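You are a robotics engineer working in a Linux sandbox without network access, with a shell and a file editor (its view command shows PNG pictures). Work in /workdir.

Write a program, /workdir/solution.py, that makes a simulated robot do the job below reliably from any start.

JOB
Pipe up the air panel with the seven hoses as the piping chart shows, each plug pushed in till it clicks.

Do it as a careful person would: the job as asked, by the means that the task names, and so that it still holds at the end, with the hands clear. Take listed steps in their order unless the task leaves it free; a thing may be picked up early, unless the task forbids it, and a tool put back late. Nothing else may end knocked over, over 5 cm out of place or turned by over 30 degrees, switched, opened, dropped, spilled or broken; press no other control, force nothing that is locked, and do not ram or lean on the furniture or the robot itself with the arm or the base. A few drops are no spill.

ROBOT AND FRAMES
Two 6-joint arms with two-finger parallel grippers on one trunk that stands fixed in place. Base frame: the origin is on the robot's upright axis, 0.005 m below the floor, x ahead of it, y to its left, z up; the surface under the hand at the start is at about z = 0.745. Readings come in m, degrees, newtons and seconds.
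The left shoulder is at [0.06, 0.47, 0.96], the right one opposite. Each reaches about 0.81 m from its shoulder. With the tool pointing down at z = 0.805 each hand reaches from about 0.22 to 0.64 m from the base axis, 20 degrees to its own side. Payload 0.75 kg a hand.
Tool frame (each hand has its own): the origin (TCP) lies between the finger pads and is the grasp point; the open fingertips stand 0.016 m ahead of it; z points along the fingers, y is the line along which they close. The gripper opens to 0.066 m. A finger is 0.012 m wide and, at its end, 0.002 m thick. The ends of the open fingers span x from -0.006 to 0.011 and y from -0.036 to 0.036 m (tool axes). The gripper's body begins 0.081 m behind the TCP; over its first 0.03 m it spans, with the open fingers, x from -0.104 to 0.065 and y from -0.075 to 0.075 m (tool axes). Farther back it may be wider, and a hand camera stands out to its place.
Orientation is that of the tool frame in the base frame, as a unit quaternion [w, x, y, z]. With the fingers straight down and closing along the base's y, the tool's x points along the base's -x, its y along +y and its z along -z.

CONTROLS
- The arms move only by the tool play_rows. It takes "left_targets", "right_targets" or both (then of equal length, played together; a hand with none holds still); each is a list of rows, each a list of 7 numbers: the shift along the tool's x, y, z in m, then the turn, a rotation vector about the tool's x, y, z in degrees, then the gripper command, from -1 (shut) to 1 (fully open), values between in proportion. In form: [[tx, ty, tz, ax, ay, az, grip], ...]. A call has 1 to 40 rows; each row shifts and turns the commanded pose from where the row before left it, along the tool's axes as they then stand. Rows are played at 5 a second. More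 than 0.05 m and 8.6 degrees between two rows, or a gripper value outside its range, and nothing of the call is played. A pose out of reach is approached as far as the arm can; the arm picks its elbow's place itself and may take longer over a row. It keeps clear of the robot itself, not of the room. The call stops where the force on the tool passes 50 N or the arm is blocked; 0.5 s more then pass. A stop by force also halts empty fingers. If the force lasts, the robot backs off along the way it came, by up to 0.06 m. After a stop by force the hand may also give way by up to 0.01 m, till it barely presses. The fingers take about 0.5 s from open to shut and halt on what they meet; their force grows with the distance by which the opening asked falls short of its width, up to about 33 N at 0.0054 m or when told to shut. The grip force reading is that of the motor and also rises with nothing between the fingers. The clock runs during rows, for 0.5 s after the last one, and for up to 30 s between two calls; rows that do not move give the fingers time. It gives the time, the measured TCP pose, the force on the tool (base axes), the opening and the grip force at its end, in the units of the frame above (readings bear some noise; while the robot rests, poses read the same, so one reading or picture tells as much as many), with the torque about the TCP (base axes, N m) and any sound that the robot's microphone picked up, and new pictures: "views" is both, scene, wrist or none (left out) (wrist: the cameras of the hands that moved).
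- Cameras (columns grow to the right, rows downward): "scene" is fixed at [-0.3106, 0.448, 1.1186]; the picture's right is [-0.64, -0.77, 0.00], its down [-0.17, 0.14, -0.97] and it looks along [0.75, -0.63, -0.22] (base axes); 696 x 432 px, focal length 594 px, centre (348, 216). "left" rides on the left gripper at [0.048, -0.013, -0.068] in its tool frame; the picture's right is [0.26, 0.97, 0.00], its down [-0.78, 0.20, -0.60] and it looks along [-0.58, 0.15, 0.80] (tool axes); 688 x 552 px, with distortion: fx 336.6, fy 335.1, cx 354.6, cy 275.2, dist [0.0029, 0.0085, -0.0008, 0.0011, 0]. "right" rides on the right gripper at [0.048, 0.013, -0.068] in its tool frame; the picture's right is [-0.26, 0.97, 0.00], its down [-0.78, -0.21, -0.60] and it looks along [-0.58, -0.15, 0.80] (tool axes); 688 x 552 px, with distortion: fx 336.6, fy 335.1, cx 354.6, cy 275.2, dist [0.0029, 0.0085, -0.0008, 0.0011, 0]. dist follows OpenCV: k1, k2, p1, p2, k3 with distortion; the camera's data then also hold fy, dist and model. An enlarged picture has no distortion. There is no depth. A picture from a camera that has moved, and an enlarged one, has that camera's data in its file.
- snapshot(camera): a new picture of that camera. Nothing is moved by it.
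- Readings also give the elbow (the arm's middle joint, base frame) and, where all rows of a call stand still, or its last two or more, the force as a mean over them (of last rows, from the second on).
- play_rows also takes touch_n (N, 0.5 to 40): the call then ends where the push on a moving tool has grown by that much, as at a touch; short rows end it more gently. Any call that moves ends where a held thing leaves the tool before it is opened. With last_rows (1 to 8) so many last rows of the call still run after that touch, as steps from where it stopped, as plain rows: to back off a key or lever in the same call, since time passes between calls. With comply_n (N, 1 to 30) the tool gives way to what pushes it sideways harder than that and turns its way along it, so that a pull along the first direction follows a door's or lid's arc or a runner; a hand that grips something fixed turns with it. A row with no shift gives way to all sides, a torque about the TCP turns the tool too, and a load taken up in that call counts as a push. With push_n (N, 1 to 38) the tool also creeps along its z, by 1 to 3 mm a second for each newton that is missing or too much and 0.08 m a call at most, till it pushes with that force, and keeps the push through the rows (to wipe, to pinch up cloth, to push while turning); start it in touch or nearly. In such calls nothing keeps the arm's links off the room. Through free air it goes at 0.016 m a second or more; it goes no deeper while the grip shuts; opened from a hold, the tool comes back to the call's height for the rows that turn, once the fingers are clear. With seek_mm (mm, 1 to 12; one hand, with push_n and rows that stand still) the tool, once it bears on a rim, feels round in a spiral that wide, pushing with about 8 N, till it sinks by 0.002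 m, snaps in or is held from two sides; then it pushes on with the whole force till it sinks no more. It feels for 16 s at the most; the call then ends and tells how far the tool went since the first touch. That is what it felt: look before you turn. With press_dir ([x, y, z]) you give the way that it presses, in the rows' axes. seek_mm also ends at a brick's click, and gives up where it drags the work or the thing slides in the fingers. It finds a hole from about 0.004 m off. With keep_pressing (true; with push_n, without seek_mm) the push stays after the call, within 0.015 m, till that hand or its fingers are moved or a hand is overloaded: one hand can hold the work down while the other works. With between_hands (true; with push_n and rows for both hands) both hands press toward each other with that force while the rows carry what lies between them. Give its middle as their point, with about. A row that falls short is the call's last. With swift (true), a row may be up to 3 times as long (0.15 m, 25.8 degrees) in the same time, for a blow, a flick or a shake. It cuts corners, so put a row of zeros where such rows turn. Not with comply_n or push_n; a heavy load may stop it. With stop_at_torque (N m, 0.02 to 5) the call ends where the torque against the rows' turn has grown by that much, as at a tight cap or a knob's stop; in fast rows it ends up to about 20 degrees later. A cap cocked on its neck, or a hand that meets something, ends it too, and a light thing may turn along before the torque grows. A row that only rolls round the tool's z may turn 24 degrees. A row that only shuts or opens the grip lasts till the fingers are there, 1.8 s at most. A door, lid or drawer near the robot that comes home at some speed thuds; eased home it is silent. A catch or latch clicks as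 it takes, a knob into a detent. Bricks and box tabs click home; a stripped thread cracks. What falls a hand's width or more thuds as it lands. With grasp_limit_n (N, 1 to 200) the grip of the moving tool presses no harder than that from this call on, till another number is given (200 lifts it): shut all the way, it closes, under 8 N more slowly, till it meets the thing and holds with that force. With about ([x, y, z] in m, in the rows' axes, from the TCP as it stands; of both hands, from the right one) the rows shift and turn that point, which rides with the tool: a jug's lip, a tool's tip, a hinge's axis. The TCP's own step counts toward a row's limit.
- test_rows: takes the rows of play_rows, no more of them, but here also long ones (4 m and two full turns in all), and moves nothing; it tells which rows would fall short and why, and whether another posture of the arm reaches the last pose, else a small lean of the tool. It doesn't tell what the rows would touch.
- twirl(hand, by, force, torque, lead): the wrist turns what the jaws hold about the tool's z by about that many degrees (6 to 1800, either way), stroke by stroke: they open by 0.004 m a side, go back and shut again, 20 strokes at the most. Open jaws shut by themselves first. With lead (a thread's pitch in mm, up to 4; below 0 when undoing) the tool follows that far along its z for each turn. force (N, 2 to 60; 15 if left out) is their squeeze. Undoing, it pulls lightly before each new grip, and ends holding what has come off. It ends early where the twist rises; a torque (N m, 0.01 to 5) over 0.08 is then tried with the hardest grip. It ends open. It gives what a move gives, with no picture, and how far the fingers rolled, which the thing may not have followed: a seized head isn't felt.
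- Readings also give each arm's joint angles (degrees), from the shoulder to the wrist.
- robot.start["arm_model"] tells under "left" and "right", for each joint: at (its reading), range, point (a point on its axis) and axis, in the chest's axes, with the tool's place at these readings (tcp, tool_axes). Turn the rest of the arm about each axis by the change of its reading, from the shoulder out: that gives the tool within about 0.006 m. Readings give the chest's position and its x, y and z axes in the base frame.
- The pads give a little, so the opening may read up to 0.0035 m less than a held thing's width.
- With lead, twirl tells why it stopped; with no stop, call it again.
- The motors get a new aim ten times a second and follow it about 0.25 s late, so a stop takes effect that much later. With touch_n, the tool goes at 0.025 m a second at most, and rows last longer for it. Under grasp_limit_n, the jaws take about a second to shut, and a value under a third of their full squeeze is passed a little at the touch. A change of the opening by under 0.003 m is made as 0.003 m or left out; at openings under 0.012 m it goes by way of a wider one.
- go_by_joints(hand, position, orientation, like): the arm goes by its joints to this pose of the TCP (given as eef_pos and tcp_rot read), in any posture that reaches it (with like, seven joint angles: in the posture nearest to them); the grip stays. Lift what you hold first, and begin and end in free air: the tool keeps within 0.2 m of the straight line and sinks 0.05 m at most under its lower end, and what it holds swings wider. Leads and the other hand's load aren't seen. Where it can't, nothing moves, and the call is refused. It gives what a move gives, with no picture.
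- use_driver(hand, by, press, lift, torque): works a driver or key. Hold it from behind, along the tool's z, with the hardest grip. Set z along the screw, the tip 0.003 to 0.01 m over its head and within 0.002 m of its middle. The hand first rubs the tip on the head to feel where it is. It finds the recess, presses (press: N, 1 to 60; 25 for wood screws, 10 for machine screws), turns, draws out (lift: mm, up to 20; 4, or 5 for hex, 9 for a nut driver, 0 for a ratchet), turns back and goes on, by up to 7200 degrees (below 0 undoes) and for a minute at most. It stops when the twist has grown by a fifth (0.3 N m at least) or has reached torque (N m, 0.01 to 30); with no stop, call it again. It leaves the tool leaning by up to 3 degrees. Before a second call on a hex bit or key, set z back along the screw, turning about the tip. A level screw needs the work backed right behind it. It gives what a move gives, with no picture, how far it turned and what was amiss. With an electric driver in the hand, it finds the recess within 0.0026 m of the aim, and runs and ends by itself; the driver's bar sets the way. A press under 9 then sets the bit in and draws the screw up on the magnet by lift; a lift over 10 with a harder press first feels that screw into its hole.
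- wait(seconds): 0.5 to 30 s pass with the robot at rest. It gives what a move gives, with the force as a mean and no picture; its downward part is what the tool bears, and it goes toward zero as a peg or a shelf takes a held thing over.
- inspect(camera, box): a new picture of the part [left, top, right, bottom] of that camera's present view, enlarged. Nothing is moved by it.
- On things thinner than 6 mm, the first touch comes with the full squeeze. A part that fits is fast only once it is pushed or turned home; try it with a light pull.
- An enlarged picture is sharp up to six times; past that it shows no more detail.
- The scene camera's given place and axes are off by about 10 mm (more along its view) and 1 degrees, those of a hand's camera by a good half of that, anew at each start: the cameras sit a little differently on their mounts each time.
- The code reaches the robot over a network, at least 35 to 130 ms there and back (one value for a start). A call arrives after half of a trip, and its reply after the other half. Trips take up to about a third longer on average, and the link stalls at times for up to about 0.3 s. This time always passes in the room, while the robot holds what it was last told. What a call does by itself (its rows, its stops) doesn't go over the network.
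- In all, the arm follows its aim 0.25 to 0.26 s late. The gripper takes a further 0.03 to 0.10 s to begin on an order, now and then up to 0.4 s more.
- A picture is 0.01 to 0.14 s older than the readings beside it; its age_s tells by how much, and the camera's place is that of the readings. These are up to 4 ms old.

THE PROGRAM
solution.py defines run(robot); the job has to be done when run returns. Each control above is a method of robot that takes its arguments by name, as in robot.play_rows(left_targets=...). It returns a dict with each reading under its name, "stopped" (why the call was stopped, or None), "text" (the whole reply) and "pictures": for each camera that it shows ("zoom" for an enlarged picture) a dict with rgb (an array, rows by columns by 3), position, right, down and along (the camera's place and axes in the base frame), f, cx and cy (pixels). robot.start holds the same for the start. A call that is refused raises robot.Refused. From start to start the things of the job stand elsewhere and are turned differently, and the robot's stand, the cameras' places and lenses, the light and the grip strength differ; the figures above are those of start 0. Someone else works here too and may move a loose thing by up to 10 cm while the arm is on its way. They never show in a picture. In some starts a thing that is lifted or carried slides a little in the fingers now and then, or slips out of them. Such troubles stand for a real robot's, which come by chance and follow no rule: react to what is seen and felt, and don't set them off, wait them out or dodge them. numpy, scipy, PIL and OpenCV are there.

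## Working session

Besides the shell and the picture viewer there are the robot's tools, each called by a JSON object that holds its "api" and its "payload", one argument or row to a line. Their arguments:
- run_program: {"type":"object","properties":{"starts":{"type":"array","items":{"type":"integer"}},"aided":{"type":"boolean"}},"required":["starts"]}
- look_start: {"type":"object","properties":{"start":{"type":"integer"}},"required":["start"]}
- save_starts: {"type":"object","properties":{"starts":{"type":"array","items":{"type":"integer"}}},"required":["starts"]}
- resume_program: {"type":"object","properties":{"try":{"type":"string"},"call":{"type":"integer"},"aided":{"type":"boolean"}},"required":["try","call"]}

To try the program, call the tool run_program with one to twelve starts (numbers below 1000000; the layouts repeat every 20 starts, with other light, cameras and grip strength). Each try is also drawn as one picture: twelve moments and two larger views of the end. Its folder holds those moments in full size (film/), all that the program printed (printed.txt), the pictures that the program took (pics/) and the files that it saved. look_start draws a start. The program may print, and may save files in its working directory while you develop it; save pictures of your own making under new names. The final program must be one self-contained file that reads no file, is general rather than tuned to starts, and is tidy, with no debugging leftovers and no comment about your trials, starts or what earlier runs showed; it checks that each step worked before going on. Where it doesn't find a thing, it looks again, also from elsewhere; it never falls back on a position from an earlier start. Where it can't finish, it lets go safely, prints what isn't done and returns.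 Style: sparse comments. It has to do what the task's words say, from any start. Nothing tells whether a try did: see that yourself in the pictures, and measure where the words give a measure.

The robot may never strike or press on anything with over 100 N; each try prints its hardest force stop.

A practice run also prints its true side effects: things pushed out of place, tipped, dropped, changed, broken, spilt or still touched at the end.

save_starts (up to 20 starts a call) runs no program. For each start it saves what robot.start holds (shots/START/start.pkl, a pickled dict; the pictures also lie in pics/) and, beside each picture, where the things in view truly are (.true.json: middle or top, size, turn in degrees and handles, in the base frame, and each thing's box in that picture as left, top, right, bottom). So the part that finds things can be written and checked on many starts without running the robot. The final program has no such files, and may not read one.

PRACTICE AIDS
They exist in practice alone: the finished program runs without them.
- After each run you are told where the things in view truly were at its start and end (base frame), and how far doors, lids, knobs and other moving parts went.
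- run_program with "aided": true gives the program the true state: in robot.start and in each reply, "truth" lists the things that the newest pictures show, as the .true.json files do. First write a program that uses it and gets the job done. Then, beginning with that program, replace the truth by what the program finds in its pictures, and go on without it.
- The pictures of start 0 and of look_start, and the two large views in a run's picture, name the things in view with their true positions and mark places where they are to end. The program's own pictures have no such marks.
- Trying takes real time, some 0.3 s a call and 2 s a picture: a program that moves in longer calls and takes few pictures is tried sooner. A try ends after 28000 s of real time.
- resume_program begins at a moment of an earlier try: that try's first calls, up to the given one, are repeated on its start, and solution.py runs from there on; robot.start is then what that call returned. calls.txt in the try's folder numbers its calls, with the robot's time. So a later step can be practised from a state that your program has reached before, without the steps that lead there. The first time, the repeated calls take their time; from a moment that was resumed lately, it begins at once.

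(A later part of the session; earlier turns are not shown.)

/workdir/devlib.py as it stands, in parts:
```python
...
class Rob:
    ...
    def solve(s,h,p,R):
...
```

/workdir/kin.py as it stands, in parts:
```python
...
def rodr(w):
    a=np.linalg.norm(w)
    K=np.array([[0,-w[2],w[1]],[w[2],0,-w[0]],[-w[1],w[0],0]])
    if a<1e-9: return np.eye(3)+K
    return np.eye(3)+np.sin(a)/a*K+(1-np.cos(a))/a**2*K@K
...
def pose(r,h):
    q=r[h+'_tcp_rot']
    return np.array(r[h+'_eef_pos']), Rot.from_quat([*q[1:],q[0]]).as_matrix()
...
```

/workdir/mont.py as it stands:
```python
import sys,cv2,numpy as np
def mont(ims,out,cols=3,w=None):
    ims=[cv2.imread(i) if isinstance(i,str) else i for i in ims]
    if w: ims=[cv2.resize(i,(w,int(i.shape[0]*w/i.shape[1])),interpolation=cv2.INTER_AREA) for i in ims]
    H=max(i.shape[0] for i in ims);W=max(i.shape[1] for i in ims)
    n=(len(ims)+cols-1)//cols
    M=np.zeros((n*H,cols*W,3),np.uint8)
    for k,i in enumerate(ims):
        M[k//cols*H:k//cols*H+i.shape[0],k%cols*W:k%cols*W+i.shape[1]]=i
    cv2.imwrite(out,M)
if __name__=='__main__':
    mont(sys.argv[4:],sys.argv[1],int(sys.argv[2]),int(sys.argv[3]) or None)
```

{"api": "run_program", "payload": {
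  "starts": [0,3,10,13]
}}

```text
start 0: the program ran to its end; ended at 147 s after 68 calls; force stops 0; side effects: none; picture: runs/004_start0/film.png
truly, at the start (base frame, m): blue hose middle [0.36, -0.168, 0.748]; blue plug middle [0.478, -0.146, 0.752], turned -102.0 degrees; blue plug middle [0.469, -0.238, 0.752], turned -118.0 degrees; blue hose middle [0.314, 0.054, 0.748]; blue plug middle [0.406, 0.137, 0.752], turned -82.0 degrees; blue plug middle [0.442, -0.013, 0.752], turned -110.0 degrees; yellow hose middle [0.392, 0.091, 0.748]; yellow plug middle [0.489, 0.085, 0.752], turned -104.0 degrees; yellow plug middle [0.473, 0.059, 0.752], turned -96.0 degrees; yellow hose middle [0.378, -0.426, 0.75]; yellow plug middle [0.477, -0.399, 0.752], turned -85.0 degrees; yellow plug middle [0.451, -0.426, 0.752], turned -79.0 degrees; yellow hose middle [0.361, -0.089, 0.748]; yellow plug middle [0.43, -0.04, 0.752], turned -76.0 degrees; yellow plug middle [0.459, -0.069, 0.752], turned -68.0 degrees; red hose middle [0.33, -0.517, 0.748]
truly, at the end (base frame, m): blue hose middle [0.36, -0.168, 0.748]; blue plug middle [0.478, -0.146, 0.752], turned -102.0 degrees; blue plug middle [0.469, -0.238, 0.752], turned -118.0 degrees; blue hose middle [0.314, 0.054, 0.748]; blue plug middle [0.406, 0.137, 0.752], turned -82.0 degrees; blue plug middle [0.442, -0.013, 0.752], turned -110.0 degrees; yellow hose middle [0.392, 0.091, 0.748]; yellow plug middle [0.489, 0.085, 0.752], turned -104.0 degrees; yellow plug middle [0.473, 0.059, 0.752], turned -96.0 degrees; yellow hose middle [0.378, -0.426, 0.75]; yellow plug middle [0.477, -0.399, 0.752], turned -85.0 degrees; yellow plug middle [0.451, -0.426, 0.752], turned -79.0 degrees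; yellow hose middle [0.361, -0.089, 0.748]; yellow plug middle [0.43, -0.04, 0.752], turned -76.0 degrees; yellow plug middle [0.459, -0.069, 0.752], turned -68.0 degrees; red hose middle [0.33, -0.517, 0.748]
unreachable right [0.33, -0.45, 1.0]
unreachable left [0.33, 0.45, 1.0]
unreachable left [0.33, 0.45, 1.0]
unreachable right [0.33, -0.45, 1.0]

start 3: the program ran to its end; ended at 143 s after 68 calls; force stops 0; side effects: none; picture: runs/004_start3/film.png
truly, at the start (base frame, m): blue hose middle [0.344, -0.193, 0.739]; blue plug middle [0.445, -0.136, 0.743], turned -77.0 degrees; blue plug middle [0.472, -0.214, 0.743], turned -92.0 degrees; blue hose middle [0.388, -0.038, 0.74]; blue plug middle [0.351, 0.071, 0.743], turned 1.0 degrees; blue plug middle [0.443, 0.085, 0.743], turned -15.0 degrees; yellow hose middle [0.303, 0.21, 0.739]; yellow plug middle [0.404, 0.224, 0.743], turned -94.0 degrees; yellow plug middle [0.379, 0.158, 0.743], turned -104.0 degrees; yellow hose middle [0.324, -0.347, 0.741]; yellow plug middle [0.411, -0.295, 0.743], turned -70.0 degrees; yellow plug middle [0.415, -0.368, 0.743], turned -84.0 degrees; yellow hose middle [0.414, -0.038, 0.739]; yellow plug middle [0.495, -0.021, 0.743], turned -88.0 degrees; yellow plug middle [0.511, -0.059, 0.743], turned -102.0 degrees; red hose middle [0.351, -0.417, 0.739]
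truly, at the end (base frame, m): blue hose middle [0.344, -0.193, 0.739]; blue plug middle [0.445, -0.136, 0.743], turned -77.0 degrees; blue plug middle [0.472, -0.214, 0.743], turned -92.0 degrees; blue hose middle [0.388, -0.038, 0.74]; blue plug middle [0.351, 0.071, 0.743], turned 1.0 degrees; blue plug middle [0.443, 0.085, 0.743], turned -15.0 degrees; yellow hose middle [0.303, 0.21, 0.739]; yellow plug middle [0.404, 0.224, 0.743], turned -94.0 degrees; yellow plug middle [0.379, 0.158, 0.743], turned -104.0 degrees; yellow hose middle [0.324, -0.347, 0.741]; yellow plug middle [0.411, -0.295, 0.743], turned -70.0 degrees; yellow plug middle [0.415, -0.368, 0.743], turned -84.0 degrees; yellow hose middle [0.414, -0.038, 0.739]; yellow plug middle [0.495, -0.021, 0.743], turned -88.0 degrees; yellow plug middle [0.511, -0.059, 0.743], turned -102.0 degrees; red hose middle [0.351, -0.417, 0.739]
unreachable right [0.33, -0.45, 1.0]
unreachable left [0.33, 0.45, 1.0]
unreachable left [0.33, 0.45, 1.0]
unreachable right [0.33, -0.45, 1.0]

start 10: the program ran to its end; ended at 142 s after 68 calls; force stops 0; side effects: none; picture: runs/004_start10/film.png
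truly, at the start (base frame, m): blue hose middle [0.41, -0.075, 0.75]; blue plug middle [0.522, -0.112, 0.754], turned -120.0 degrees; blue plug middle [0.499, -0.153, 0.754], turned -119.0 degrees; blue hose middle [0.393, 0.093, 0.752]; blue plug middle [0.463, 0.045, 0.754], turned -130.0 degrees; blue plug middle [0.523, 0.067, 0.754], turned -95.0 degrees; yellow hose middle [0.437, 0.17, 0.75]; yellow plug middle [0.537, 0.219, 0.754], turned -84.0 degrees; yellow plug middle [0.512, 0.105, 0.754], turned -100.0 degrees; yellow hose middle [0.412, -0.32, 0.75]; yellow plug middle [0.511, -0.326, 0.754], turned -103.0 degrees; yellow plug middle [0.486, -0.366, 0.754], turned -101.0 degrees; yellow hose middle [0.376, -0.066, 0.752]; yellow plug middle [0.479, -0.063, 0.754], turned -88.0 degrees; yellow plug middle [0.449, -0.101, 0.754], turned -91.0 degrees; red hose middle [0.422, -0.508, 0.75]
truly, at the end (base frame, m): blue hose middle [0.41, -0.075, 0.75]; blue plug middle [0.522, -0.112, 0.754], turned -120.0 degrees; blue plug middle [0.499, -0.153, 0.754], turned -119.0 degrees; blue hose middle [0.393, 0.093, 0.752]; blue plug middle [0.463, 0.045, 0.754], turned -130.0 degrees; blue plug middle [0.523, 0.067, 0.754], turned -95.0 degrees; yellow hose middle [0.437, 0.17, 0.75]; yellow plug middle [0.537, 0.219, 0.754], turned -84.0 degrees; yellow plug middle [0.512, 0.105, 0.754], turned -100.0 degrees; yellow hose middle [0.412, -0.32, 0.75]; yellow plug middle [0.511, -0.326, 0.754], turned -103.0 degrees; yellow plug middle [0.486, -0.366, 0.754], turned -101.0 degrees; yellow hose middle [0.376, -0.066, 0.752]; yellow plug middle [0.479, -0.063, 0.754], turned -88.0 degrees; yellow plug middle [0.449, -0.101, 0.754], turned -91.0 degrees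; red hose middle [0.422, -0.508, 0.75]
unreachable right [0.33, -0.45, 1.0]
unreachable left [0.33, 0.45, 1.0]
unreachable left [0.33, 0.45, 1.0]
unreachable right [0.33, -0.45, 1.0]

start 13: the program ran to its end; ended at 142 s after 68 calls; force stops 0; side effects: none; picture: runs/004_start13/film.png
truly, at the start (base frame, m): blue hose middle [0.346, 0.104, 0.735]; blue plug middle [0.471, 0.093, 0.739], turned -114.0 degrees; blue plug middle [0.443, 0.083, 0.739], turned -78.0 degrees; blue hose middle [0.366, 0.206, 0.735]; blue plug middle [0.424, 0.311, 0.739], turned -38.0 degrees; blue plug middle [0.463, 0.273, 0.739], turned -35.0 degrees; yellow hose middle [0.407, 0.353, 0.735]; yellow plug middle [0.475, 0.421, 0.739], turned -42.0 degrees; yellow plug middle [0.504, 0.336, 0.739], turned -87.0 degrees; yellow hose middle [0.346, -0.16, 0.737]; yellow plug middle [0.379, -0.077, 0.739], turned -17.0 degrees; yellow plug middle [0.347, -0.074, 0.739], turned 6.0 degrees; yellow hose middle [0.421, 0.15, 0.736]; yellow plug middle [0.507, 0.188, 0.739], turned -85.0 degrees; yellow plug middle [0.51, 0.139, 0.739], turned -84.0 degrees; red hose middle [0.418, -0.24, 0.735]
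truly, at the end (base frame, m): blue hose middle [0.346, 0.104, 0.735]; blue plug middle [0.471, 0.093, 0.739], turned -114.0 degrees; blue plug middle [0.443, 0.083, 0.739], turned -78.0 degrees; blue hose middle [0.366, 0.206, 0.735]; blue plug middle [0.424, 0.311, 0.739], turned -38.0 degrees; blue plug middle [0.463, 0.273, 0.739], turned -35.0 degrees; yellow hose middle [0.407, 0.353, 0.735]; yellow plug middle [0.475, 0.421, 0.739], turned -42.0 degrees; yellow plug middle [0.504, 0.336, 0.739], turned -87.0 degrees; yellow hose middle [0.346, -0.16, 0.737]; yellow plug middle [0.379, -0.077, 0.739], turned -17.0 degrees; yellow plug middle [0.347, -0.074, 0.739], turned 6.0 degrees; yellow hose middle [0.421, 0.15, 0.736]; yellow plug middle [0.507, 0.188, 0.739], turned -85.0 degrees; yellow plug middle [0.51, 0.139, 0.739], turned -84.0 degrees; red hose middle [0.418, -0.24, 0.735]
unreachable right [0.33, -0.45, 1.0]
unreachable left [0.33, 0.45, 1.0]
unreachable left [0.33, 0.45, 1.0]
unreachable right [0.33, -0.45, 1.0]
```

```bash
cd /workdir; df -h . | tail -1; du -sh runs; P=runs/004_start0/pics; ls $P/*.png | wc -l; F=$(ls $P/*_left.png); python mont.py tmp/a.png 4 500 $(echo "$F" | sed -n '2,11p;31,34p') $(ls $P/*_right.png | sed -n '6p;33p')
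```

```text
/dev/vda        252G  2.0G   80G   3% /
521M	runs
71
```

View /workdir/tmp/a.png

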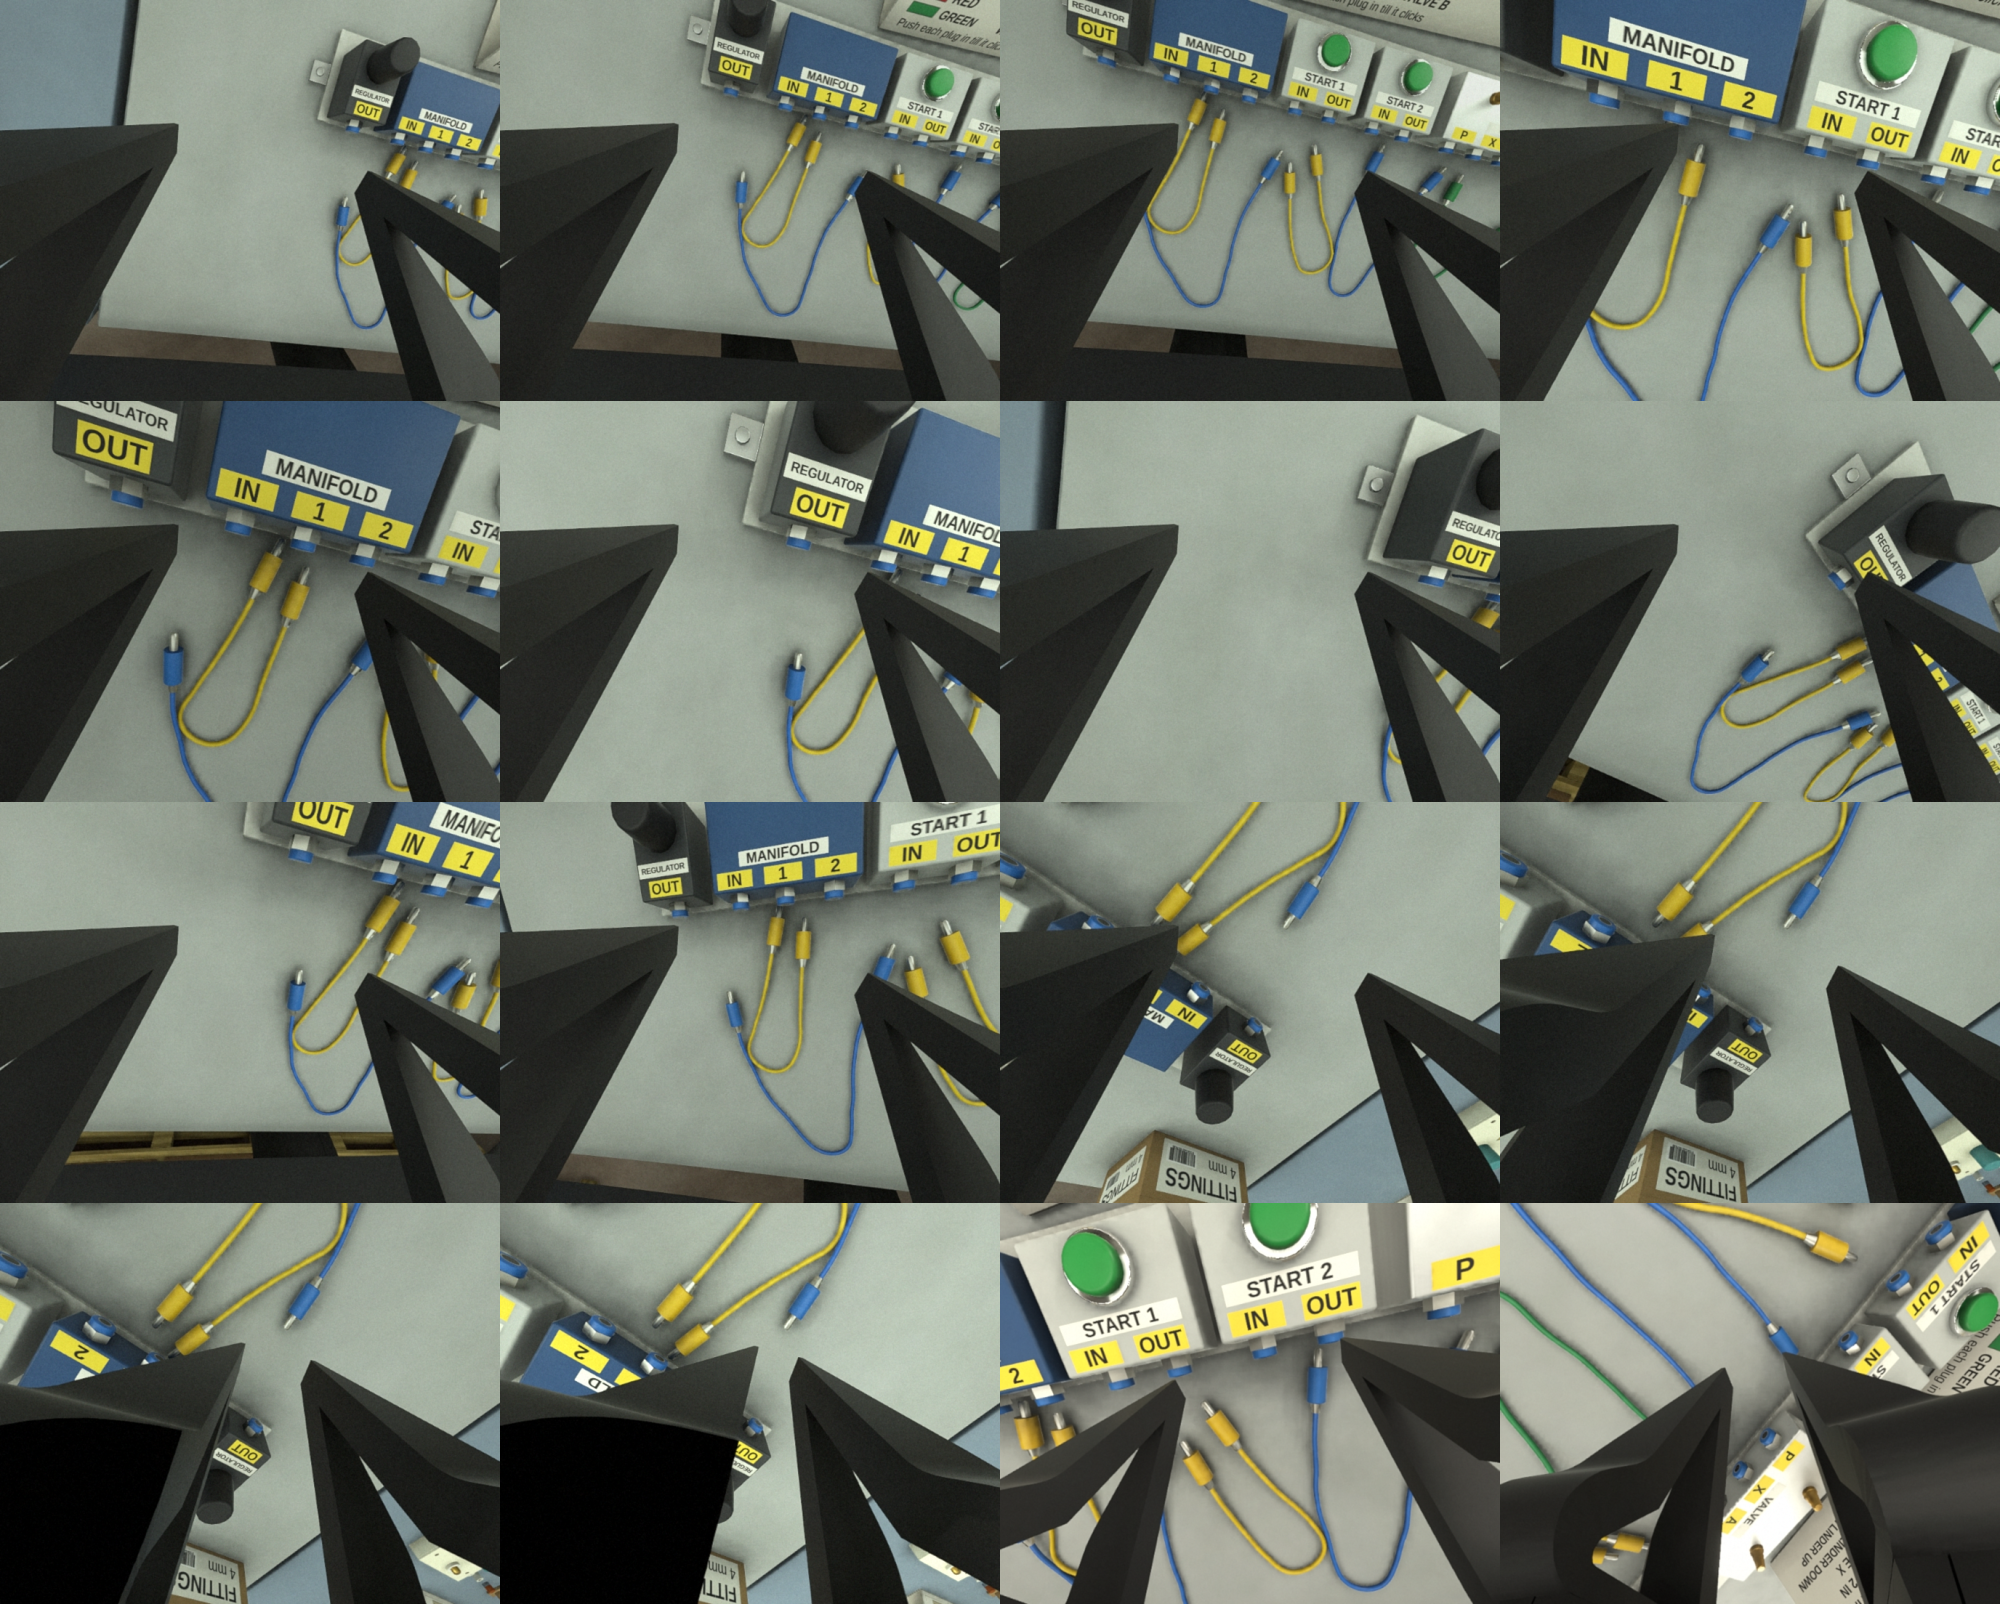

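```bash
cd /workdir; cat > vis0.py <<'EOF'
import numpy as np,cv2
from scipy import ndimage as ndi
def Kmat(p): return np.array([[p['f'],0,p['cx']],[0,p.get('fy',p['f']),p['cy']],[0,0,1.]])
def undist(p,uv):
    uv=np.asarray(uv,float).reshape(-1,1,2)
    return cv2.undistortPoints(uv,Kmat(p),np.asarray(p.get('dist',np.zeros(5)),float)).reshape(-1,2)
def camR(p):
    from scipy.spatial.transform import Rotation as Rot
    return Rot.from_matrix(np.array([p['right'],p['down'],p['along']]).T).as_matrix()
def yellowness(rgb):
    f=rgb.astype(np.float32)
    return np.minimum(f[...,0],f[...,1])-f[...,2]
def quads(rgb):
    f=cv2.GaussianBlur(rgb.astype(np.float32),(0,0),0.7)
    Y=np.minimum(f[...,0],f[...,1])-f[...,2]
    m=((Y>35)&(Y>0.28*f.max(2))).astype(np.uint8)
    out=[]
    H,W=m.shape
    for c in cv2.findContours(m,cv2.RETR_EXTERNAL,cv2.CHAIN_APPROX_NONE)[0]:
        hull=cv2.convexHull(c);A=cv2.contourArea(hull)
        if A<150 or cv2.contourArea(c)<0.55*A: continue
        q=cv2.approxPolyN(hull,4,ensure_convex=True).reshape(-1,2).astype(float)
        if len(q)!=4 or cv2.contourArea(q.astype(np.float32))>1.15*A: continue
        if q.min()<3 or q[:,0].max()>W-4 or q[:,1].max()>H-4: continue
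        cen=q.mean(0)
        mm=np.zeros_like(m);cv2.fillConvexPoly(mm,(cen+(q-cen)*0.8).round().astype(np.int32),1)
        g=f[...,1][mm>0]
        if np.percentile(g,4)>0.72*np.percentile(g,70): continue
        ok=True
        for it in range(2):
            L=[]
            for i in range(4):
                a,b=q[i],q[(i+1)%4];d=b-a;l=np.linalg.norm(d);d/=l;n=np.array([d[1],-d[0]])
                if n@(a-cen)<0:n=-n
                ts=np.linspace(min(2.5,l*.25),l-min(2.5,l*.25),max(4,int(l/1.5)));ss=np.arange(-3,3.01,.25)
                P=a+ts[:,None,None]*d+ss[None,:,None]*n
                v=ndi.map_coordinates(Y,[P[...,1],P[...,0]],order=1)
                gr=-np.gradient(v,axis=1);gr=np.maximum(gr-0.5*gr.max(1,keepdims=True),0)+1e-9
                e=(gr*ss).sum(1)/gr.sum(1)
                w=np.ones(len(ts))
                for _ in range(4):
                    co=np.polyfit(ts,e,1,w=w);res=e-np.polyval(co,ts);w=1/np.sqrt(1+(res/.25)**2)
                if np.median(abs(res))>0.3: ok=False
                p0=a+co[1]*n;p1=b+np.polyval(co,l)*n
                L.append(np.cross([*p0,1],[*p1,1]))
            q=np.array([np.cross(L[i-1],L[i]) for i in range(4)]);q=q[:,:2]/q[:,2:]
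        if ok: out.append(q)
    return out
EOF
cat > an2.py <<'EOF'
import pickle,sys,numpy as np,glob
from kin import *
from vis0 import *
np.set_printoptions(suppress=True,linewidth=200,precision=3)
import mont
for st in [0,3,10,13]:
    log=pickle.load(open(f'runs/004_start{st}/log.pkl','rb'))
    V=[];ims=[];top=np.full((400,2000,3),255,np.uint8)
    cmd={h:pose(log[0][2],h) for h in ('left','right')}
    for name,k,r in log:
        for h in cmd:
            for row in k.get(h+'_targets',[]):
                pc,Rc=cmd[h];cmd[h]=(pc+Rc@row[:3],Rc@rodr(np.radians(row[3:6])))
        for h,p in r['pictures'].items():
            if h=='scene': continue
            Q=quads(p['rgb'])
            V.append(dict(h=h,r={a:b for a,b in r.items() if a!='pictures'},p={a:b for a,b in p.items() if a!='rgb'},Q=Q,cmd=cmd[h],name=name))
            im=p['rgb'][...,::-1].copy()
            for q in Q:
                cv2.polylines(im,[(q*16).round().astype(np.int32)],True,(0,0,255),1,cv2.LINE_AA,4)
                d=np.c_[undist(p,q),np.ones(4)]@camR(p).T
                X=p['position']+d*((0.785-p['position'][2])/d[:,2])[:,None]
                cv2.polylines(top,[np.c_[(0.5-X[:,1])*2000,(0.7-X[:,0])*2000].astype(np.int32)],True,(0,0,255) if h=='left' else (255,0,0),1)
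            ims.append(im)
    pickle.dump(V,open(f'tmp/V{st}.pkl','wb'))
    cv2.imwrite(f'tmp/top{st}.png',top)
    if st==3: mont.mont([ims[i] for i in (3,4,6,10,35,36,38,42)],'tmp/a.png',4,500)
mont.mont([f'tmp/top{s}.png' for s in (0,3,10,13)],'tmp/b.png',1)
EOF
python an2.py
```

```text
(no output)
```

View /workdir/tmp/b.png

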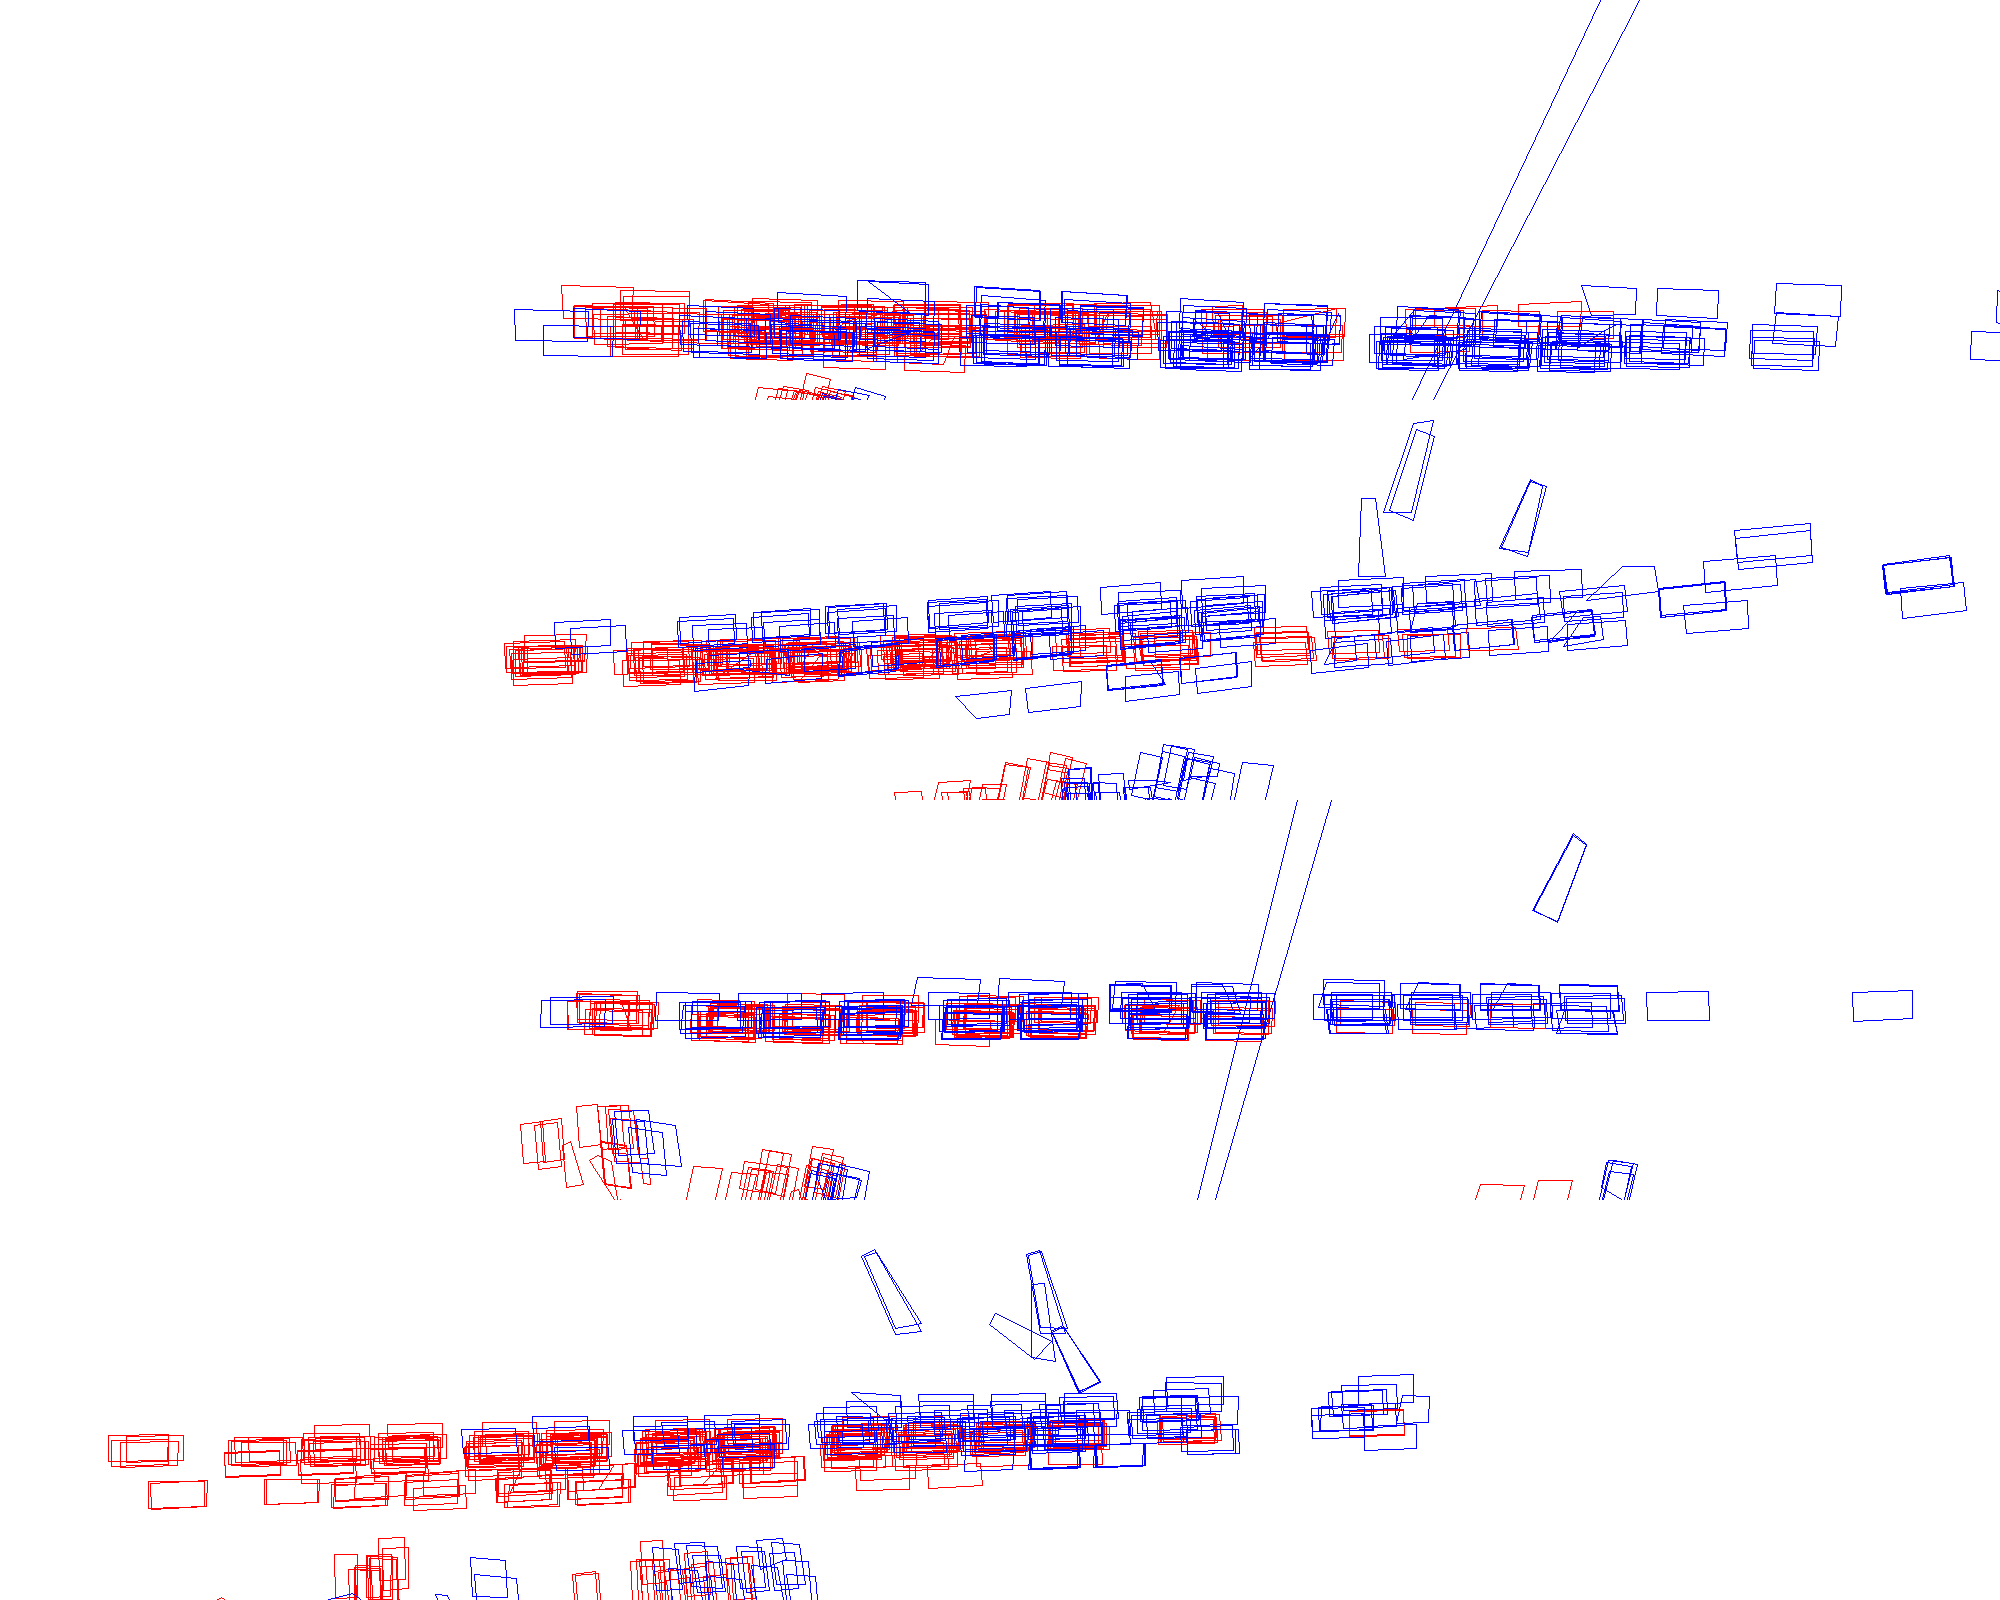

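```bash
cd /workdir; cat > an3.py <<'EOF'
import pickle,sys,numpy as np
from kin import *
from vis0 import *
from scipy.optimize import least_squares
from scipy.sparse import lil_matrix
np.set_printoptions(suppress=True,linewidth=200,precision=3)
Y0=-np.array([0,52,88,124,178,215,270,307,368,406,443,481,527,629])/1000
init={0:(0.535,0.183,-1,1.03),3:(0.568,0.228,3,1.0),10:(0.591,0.188,0.5,1.0),13:(0.575,0.428,1.3,0.98)}
CO=np.array([[1,1],[1,-1],[-1,-1],[-1,1]])*.5
views=[]
for st in init:
    V=pickle.load(open(f'tmp/V{st}.pkl','rb'))
    x0,y0,yaw,sc=init[st];Rp=rodr([0,0,np.radians(yaw)]);tp=np.array([x0,y0,.785])
    for v in V:
        p=v['p'];R=Rp.T@camR(p);c=Rp.T@(p['position']-tp)/sc
        C=[]
        for q in v['Q']:
            n=undist(p,q);d=np.c_[n,np.ones(4)]@R.T
            X=c+d*(-c[2]/d[:,2])[:,None];m=X.mean(0);D=X-m
            order=[np.argmax(D[:,:2]@(co/[.014,.03])) for co in CO]
            if len(set(order))<4: continue
            D=D[order]
            if np.abs(D[:,:2]-CO*[.0145,.030]).max()<.004 and abs(m[0])<.04: C.append((m,n[order],q[order]))
        if len(C)<3: continue
        ys=np.array([c_[0][1] for c_ in C]);best=[]
        for s in np.arange(.88,1.12,.01):
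            for dy in np.arange(-.03,.03,.001):
                yy=(ys-ys.mean())*s+ys.mean()+dy
                e=np.abs(yy[:,None]-Y0);best.append((np.minimum(e.min(1),.008).sum()+abs(dy)*.1,tuple(e.argmin(1))))
        ids=min(best)[1]
        if len(set(ids))<len(ids): continue
        v.update(st=st,ids=np.array(ids),n=np.array([c_[1] for c_ in C]),uv=np.array([c_[2] for c_ in C]),R=R,c=c)
        views.append(v)
print(len(views))
def model(x):
    L=x[:42].reshape(14,3);w,h=x[42:44]
    return L[:,None,:]+np.c_[CO*[h,w],np.zeros(4)]
def vres(P,v,y):
    R=v['R']@rodr(y[:3]);X=(P[v['ids']]-v['c']-y[3:])@R
    return ((X[...,:2]/X[...,2:]-v['n'])*336).ravel()
x=np.r_[np.c_[np.zeros(14),Y0,np.zeros(14)].ravel(),.030,.0145]
ys=[np.zeros(6) for v in views]
def prior(y): return y/np.r_[[.1]*3,[.03]*3]*.3
for it in range(8):
    P=model(x);H=np.zeros((44,44));g=np.zeros(44);tot=[]
    for i,v in enumerate(views):
        f=lambda y:np.r_[vres(P,v,y),prior(y)]
        s=least_squares(f,ys[i],loss='soft_l1',f_scale=.3);ys[i]=s.x
        r=f(s.x);v['rms']=np.sqrt(np.mean(r[:-6]**2));tot.append(v['rms'])
        if v['rms']>max(.5,3-it): continue
        w=1/np.sqrt(1+(r/.3)**2)
        Jy=np.array([(f(s.x+e*1e-6)-r)/1e-6 for e in np.eye(6)]).T*w[:,None]
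        Jx=np.array([np.r_[(vres(model(x+e*1e-6),v,s.x)-r[:-6])/1e-6,np.zeros(6)] for e in np.eye(44)]).T*w[:,None]
        Jx=Jx-Jy@np.linalg.lstsq(Jy,Jx,rcond=None)[0]
        H+=Jx.T@Jx;g+=Jx.T@(r*w)
    for k,val in ((3,0),(4,Y0[1]),(5,0),(33,0),(34,Y0[11]),(35,None)):
        if val is not None: H[k,k]+=1e12;g[k]+=1e12*(x[k]-val)
    H+=np.eye(44)*1e2
    x-=np.linalg.solve(H,g)
    print(it,np.median(tot),np.sort(tot)[-10:])
print(x[:42].reshape(14,3)*1000,x[42:]*1000)
for st in init: print(st,np.median([v['rms'] for v in views if v['st']==st and v['h']=='left']),np.median([v['rms'] for v in views if v['st']==st and v['h']=='right']))
for v,y in zip(views,ys): v['R']=v['R']@rodr(y[:3]);v['c']=v['c']+y[3:]
pickle.dump((views,x),open('tmp/ba.pkl','wb'))
EOF
time python an3.py
```

```text
182
0 1.989261592202454 [ 6.242  6.78   6.845  7.332  7.927  8.273 10.116 10.932 11.142 11.214]
1 0.3861236795849224 [ 5.764  6.381  6.654  7.109  7.282  8.022  8.635 10.494 10.589 10.782]
2 0.18406868582815544 [ 5.711  6.269  6.562  7.2    7.229  7.945  8.434 10.37  10.476 10.75 ]
3 0.17204052485202176 [ 5.699  6.235  6.543  7.212  7.221  7.942  8.401 10.347 10.455 10.74 ]
4 0.17146590313820584 [ 5.696  6.223  6.539  7.218  7.219  7.942  8.389 10.342 10.45  10.737]
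5 0.17101078345162068 [ 5.696  6.22   6.537  7.218  7.222  7.942  8.383 10.341 10.449 10.736]
6 0.17075799323795632 [ 5.695  6.219  6.537  7.218  7.225  7.943  8.38  10.341 10.449 10.736]
7 0.17124207803532415 [ 5.695  6.218  6.536  7.217  7.226  7.943  8.378 10.341 10.45  10.736]
[[  -0.014    4.463    5.703]
 [   0.     -52.       0.   ]
 [   0.001  -89.682   -0.015]
 [   0.036 -127.459   -0.064]
 [   0.084 -176.754   -0.198]
 [   0.128 -214.771   -0.249]
 [   0.145 -267.284   -0.324]
 [   0.162 -305.492   -0.331]
 [   0.142 -365.914    1.606]
 [   0.107 -404.311    1.657]
 [   0.057 -442.679    1.779]
 [  -0.    -481.       1.976]
 [  -0.175 -536.285    8.128]
 [  -0.384 -634.934    8.75 ]] [28.543 12.406]
0 0.10551418514985257 0.1746704336774938
3 0.20869799488938515 5.695416758866857
10 0.10741730866862795 0.18452137837658325
13 0.1521544348272783 0.15806816730572487
real	0m10.786s
user	0m10.895s
sys	0m0.072s
```

```bash
cd /workdir; sed -i 's/for dy in np.arange(-.03,.03,.001)/for dy in np.arange(-.045,.045,.001)/; s/+abs(dy)\*.1,/+abs(dy)*.05,/' an3.py; python an3.py | tail -5; cat > an4.py <<'EOF'
import pickle,sys,numpy as np
from kin import *
from vis0 import *
from scipy.optimize import least_squares
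np.set_printoptions(suppress=True,linewidth=200,precision=2)
views,x0=pickle.load(open('tmp/ba.pkl','rb'))
CO=np.array([[1,1],[1,-1],[-1,-1],[-1,1]])*.5
def model(x):
    L=x[:42].reshape(14,3);w,h=x[42:44]
    return L[:,None,:]+np.c_[CO*[h,w],np.zeros(4)]
def vres(x,v,y):
    P=model(x);I=x[44:49] if v['h']=='left' else x[49:54]
    R=v['R']@rodr(y[:3]);X=(P[v['ids']]-v['c']-y[3:])@R
    n=X[...,:2]/X[...,2:]
    n=n*(1+I[0]+I[3]*(n**2).sum(-1,keepdims=True))+I[1:3]
    a=np.roll(n,1,1)-n;b=np.roll(n,-1,1)-n
    a/=np.linalg.norm(a,axis=-1,keepdims=True);b/=np.linalg.norm(b,axis=-1,keepdims=True)
    n=n-(a+b)*I[4]/336
    return ((n-v['n'])*336).ravel()
def prior(y): return y/np.r_[[.1]*3,[.03]*3]*.1
for st in (0,3,10,13):
  vs=[v for v in views if v['st']==st and v['rms']<.6]
  x=np.r_[x0,np.zeros(10)];ys=[np.zeros(6) for v in vs];N=54
  for it in range(6):
    H=np.zeros((N,N));g=np.zeros(N);tot=[]
    for i,v in enumerate(vs):
        f=lambda y:np.r_[vres(x,v,y),prior(y)]
        s=least_squares(f,ys[i],loss='soft_l1',f_scale=.3);ys[i]=s.x
        r=f(s.x);tot.append(np.sqrt(np.mean(r[:-6]**2)))
        w=1/np.sqrt(1+(r/.3)**2)
        Jy=np.array([(f(s.x+e*1e-6)-r)/1e-6 for e in np.eye(6)]).T*w[:,None]
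        Jx=np.array([np.r_[(vres(x+e*1e-6,v,s.x)-r[:-6])/1e-6,np.zeros(6)] for e in np.eye(N)]).T*w[:,None]
        Jx=Jx-Jy@np.linalg.lstsq(Jy,Jx,rcond=None)[0]
        H+=Jx.T@Jx;g+=Jx.T@(r*w)
    for k,val in ((3,0),(4,-.052),(5,0),(21,0),(22,-.3055),(23,0)):
        H[k,k]+=1e12;g[k]+=1e12*(x[k]-val)
    H+=np.diag([1e2]*44+[1,1,1,1,.01]*2)
    x-=np.linalg.solve(H,g)
  print(st,len(vs),np.median(tot))
  print(x[:42].reshape(14,3).T*1000,x[42:44]*1000,'\n',x[44:].reshape(2,5)*[100,336,336,100,1],'\n', (np.sqrt(np.diag(np.linalg.inv(H)))[44:]*.15).reshape(2,5)*[100,336,336,100,1])
EOF
time python an4.py
```

```text
 [  -0.374 -634.909    8.7  ]] [28.545 12.411]
0 0.10361203538631884 0.17543260722454962
3 0.20983266165781647 0.22319875532059547
10 0.10672296140917167 0.18375800071476614
13 0.15208443824537965 0.15731516105286605
0 53 0.11472593486339344
[[  -0.     -0.     -0.04   -0.03   -0.02    0.01   -0.      0.     -0.03   -0.07   -0.14   -0.21   -0.43   -1.28]
 [   4.57  -52.    -89.71 -127.48 -176.75 -214.77 -267.27 -305.5  -365.88 -404.27 -442.63 -480.95 -535.84 -633.13]
 [   5.59   -0.      0.1     0.14    0.07    0.05    0.01    0.      1.91    1.94    2.      2.13    8.72   11.63]] [28.38 12.25] 
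 [[-0.75 -1.86  1.03 -0.06  0.18]
 [-0.37 -1.31 -1.04  0.14  0.12]] 
 [[0.78 0.79 1.29 0.03 0.01]
 [0.52 0.58 1.01 0.02 0.01]]
3 46 0.1966299159660499
[[  -0.08   -0.     -0.      0.06    0.13    0.12    0.04    0.     -0.17   -0.28   -0.44   -0.57   -2.82   -3.92]
 [   4.15  -52.    -89.55 -127.25 -176.57 -214.64 -267.25 -305.5  -366.02 -404.45 -442.89 -481.22 -534.95 -631.8 ]
 [   5.66    0.     -0.03   -0.15   -0.27   -0.2    -0.09   -0.      2.1     2.21    2.42    2.61   10.24   11.45]] [28.39 12.32] 
 [[-2.56 -0.32 -3.11  0.05  0.02]
 [-2.75 -4.08 -1.28  0.09  0.15]] 
 [[0.86 0.84 1.48 0.03 0.02]
 [0.67 0.9  1.44 0.03 0.02]]
10 34 0.12484510019529059
[[  -0.12   -0.     -0.03   -0.03    0.01    0.02    0.01    0.     -0.1    -0.15   -0.19   -0.23  -18.03  -15.6 ]
 [   4.42  -52.    -89.67 -127.46 -176.75 -214.73 -267.25 -305.5  -365.99 -404.59 -443.18 -482.02 -536.25 -634.65]
 [   5.69    0.      0.02    0.06   -0.02    0.01   -0.01   -0.      1.95    1.98    2.      2.01   31.47   27.46]] [28.36 12.25] 
 [[-4.06 -1.7  -3.89  0.    0.16]
 [-2.31 -7.06  6.37 -0.    0.24]] 
 [[1.22 1.02 1.86 0.05 0.03]
 [0.74 1.16 1.89 0.04 0.03]]
13 48 0.15235734081715702
[[  -0.19    0.     -0.01    0.03    0.03    0.02    0.02   -0.     -0.05   -0.1    -0.16   -0.25   -0.46   -0.79]
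 [   4.13  -52.    -89.78 -127.63 -176.97 -214.93 -267.42 -305.5  -365.85 -404.18 -442.5  -480.78 -536.07 -634.74]
 [   6.57    0.      0.03    0.06   -0.03    0.04   -0.02   -0.      1.89    1.91    1.96    2.12    8.2     8.63]] [28.36 12.26] 
 [[ 0.83 -2.26 -0.1   0.13  0.09]
 [-0.72 -4.71 -1.25  0.18  0.14]] 
 [[0.74 0.93 1.81 0.03 0.02]
 [0.87 1.12 1.84 0.05 0.02]]
real	0m9.298s
user	0m9.472s
sys	0m0.020s
```

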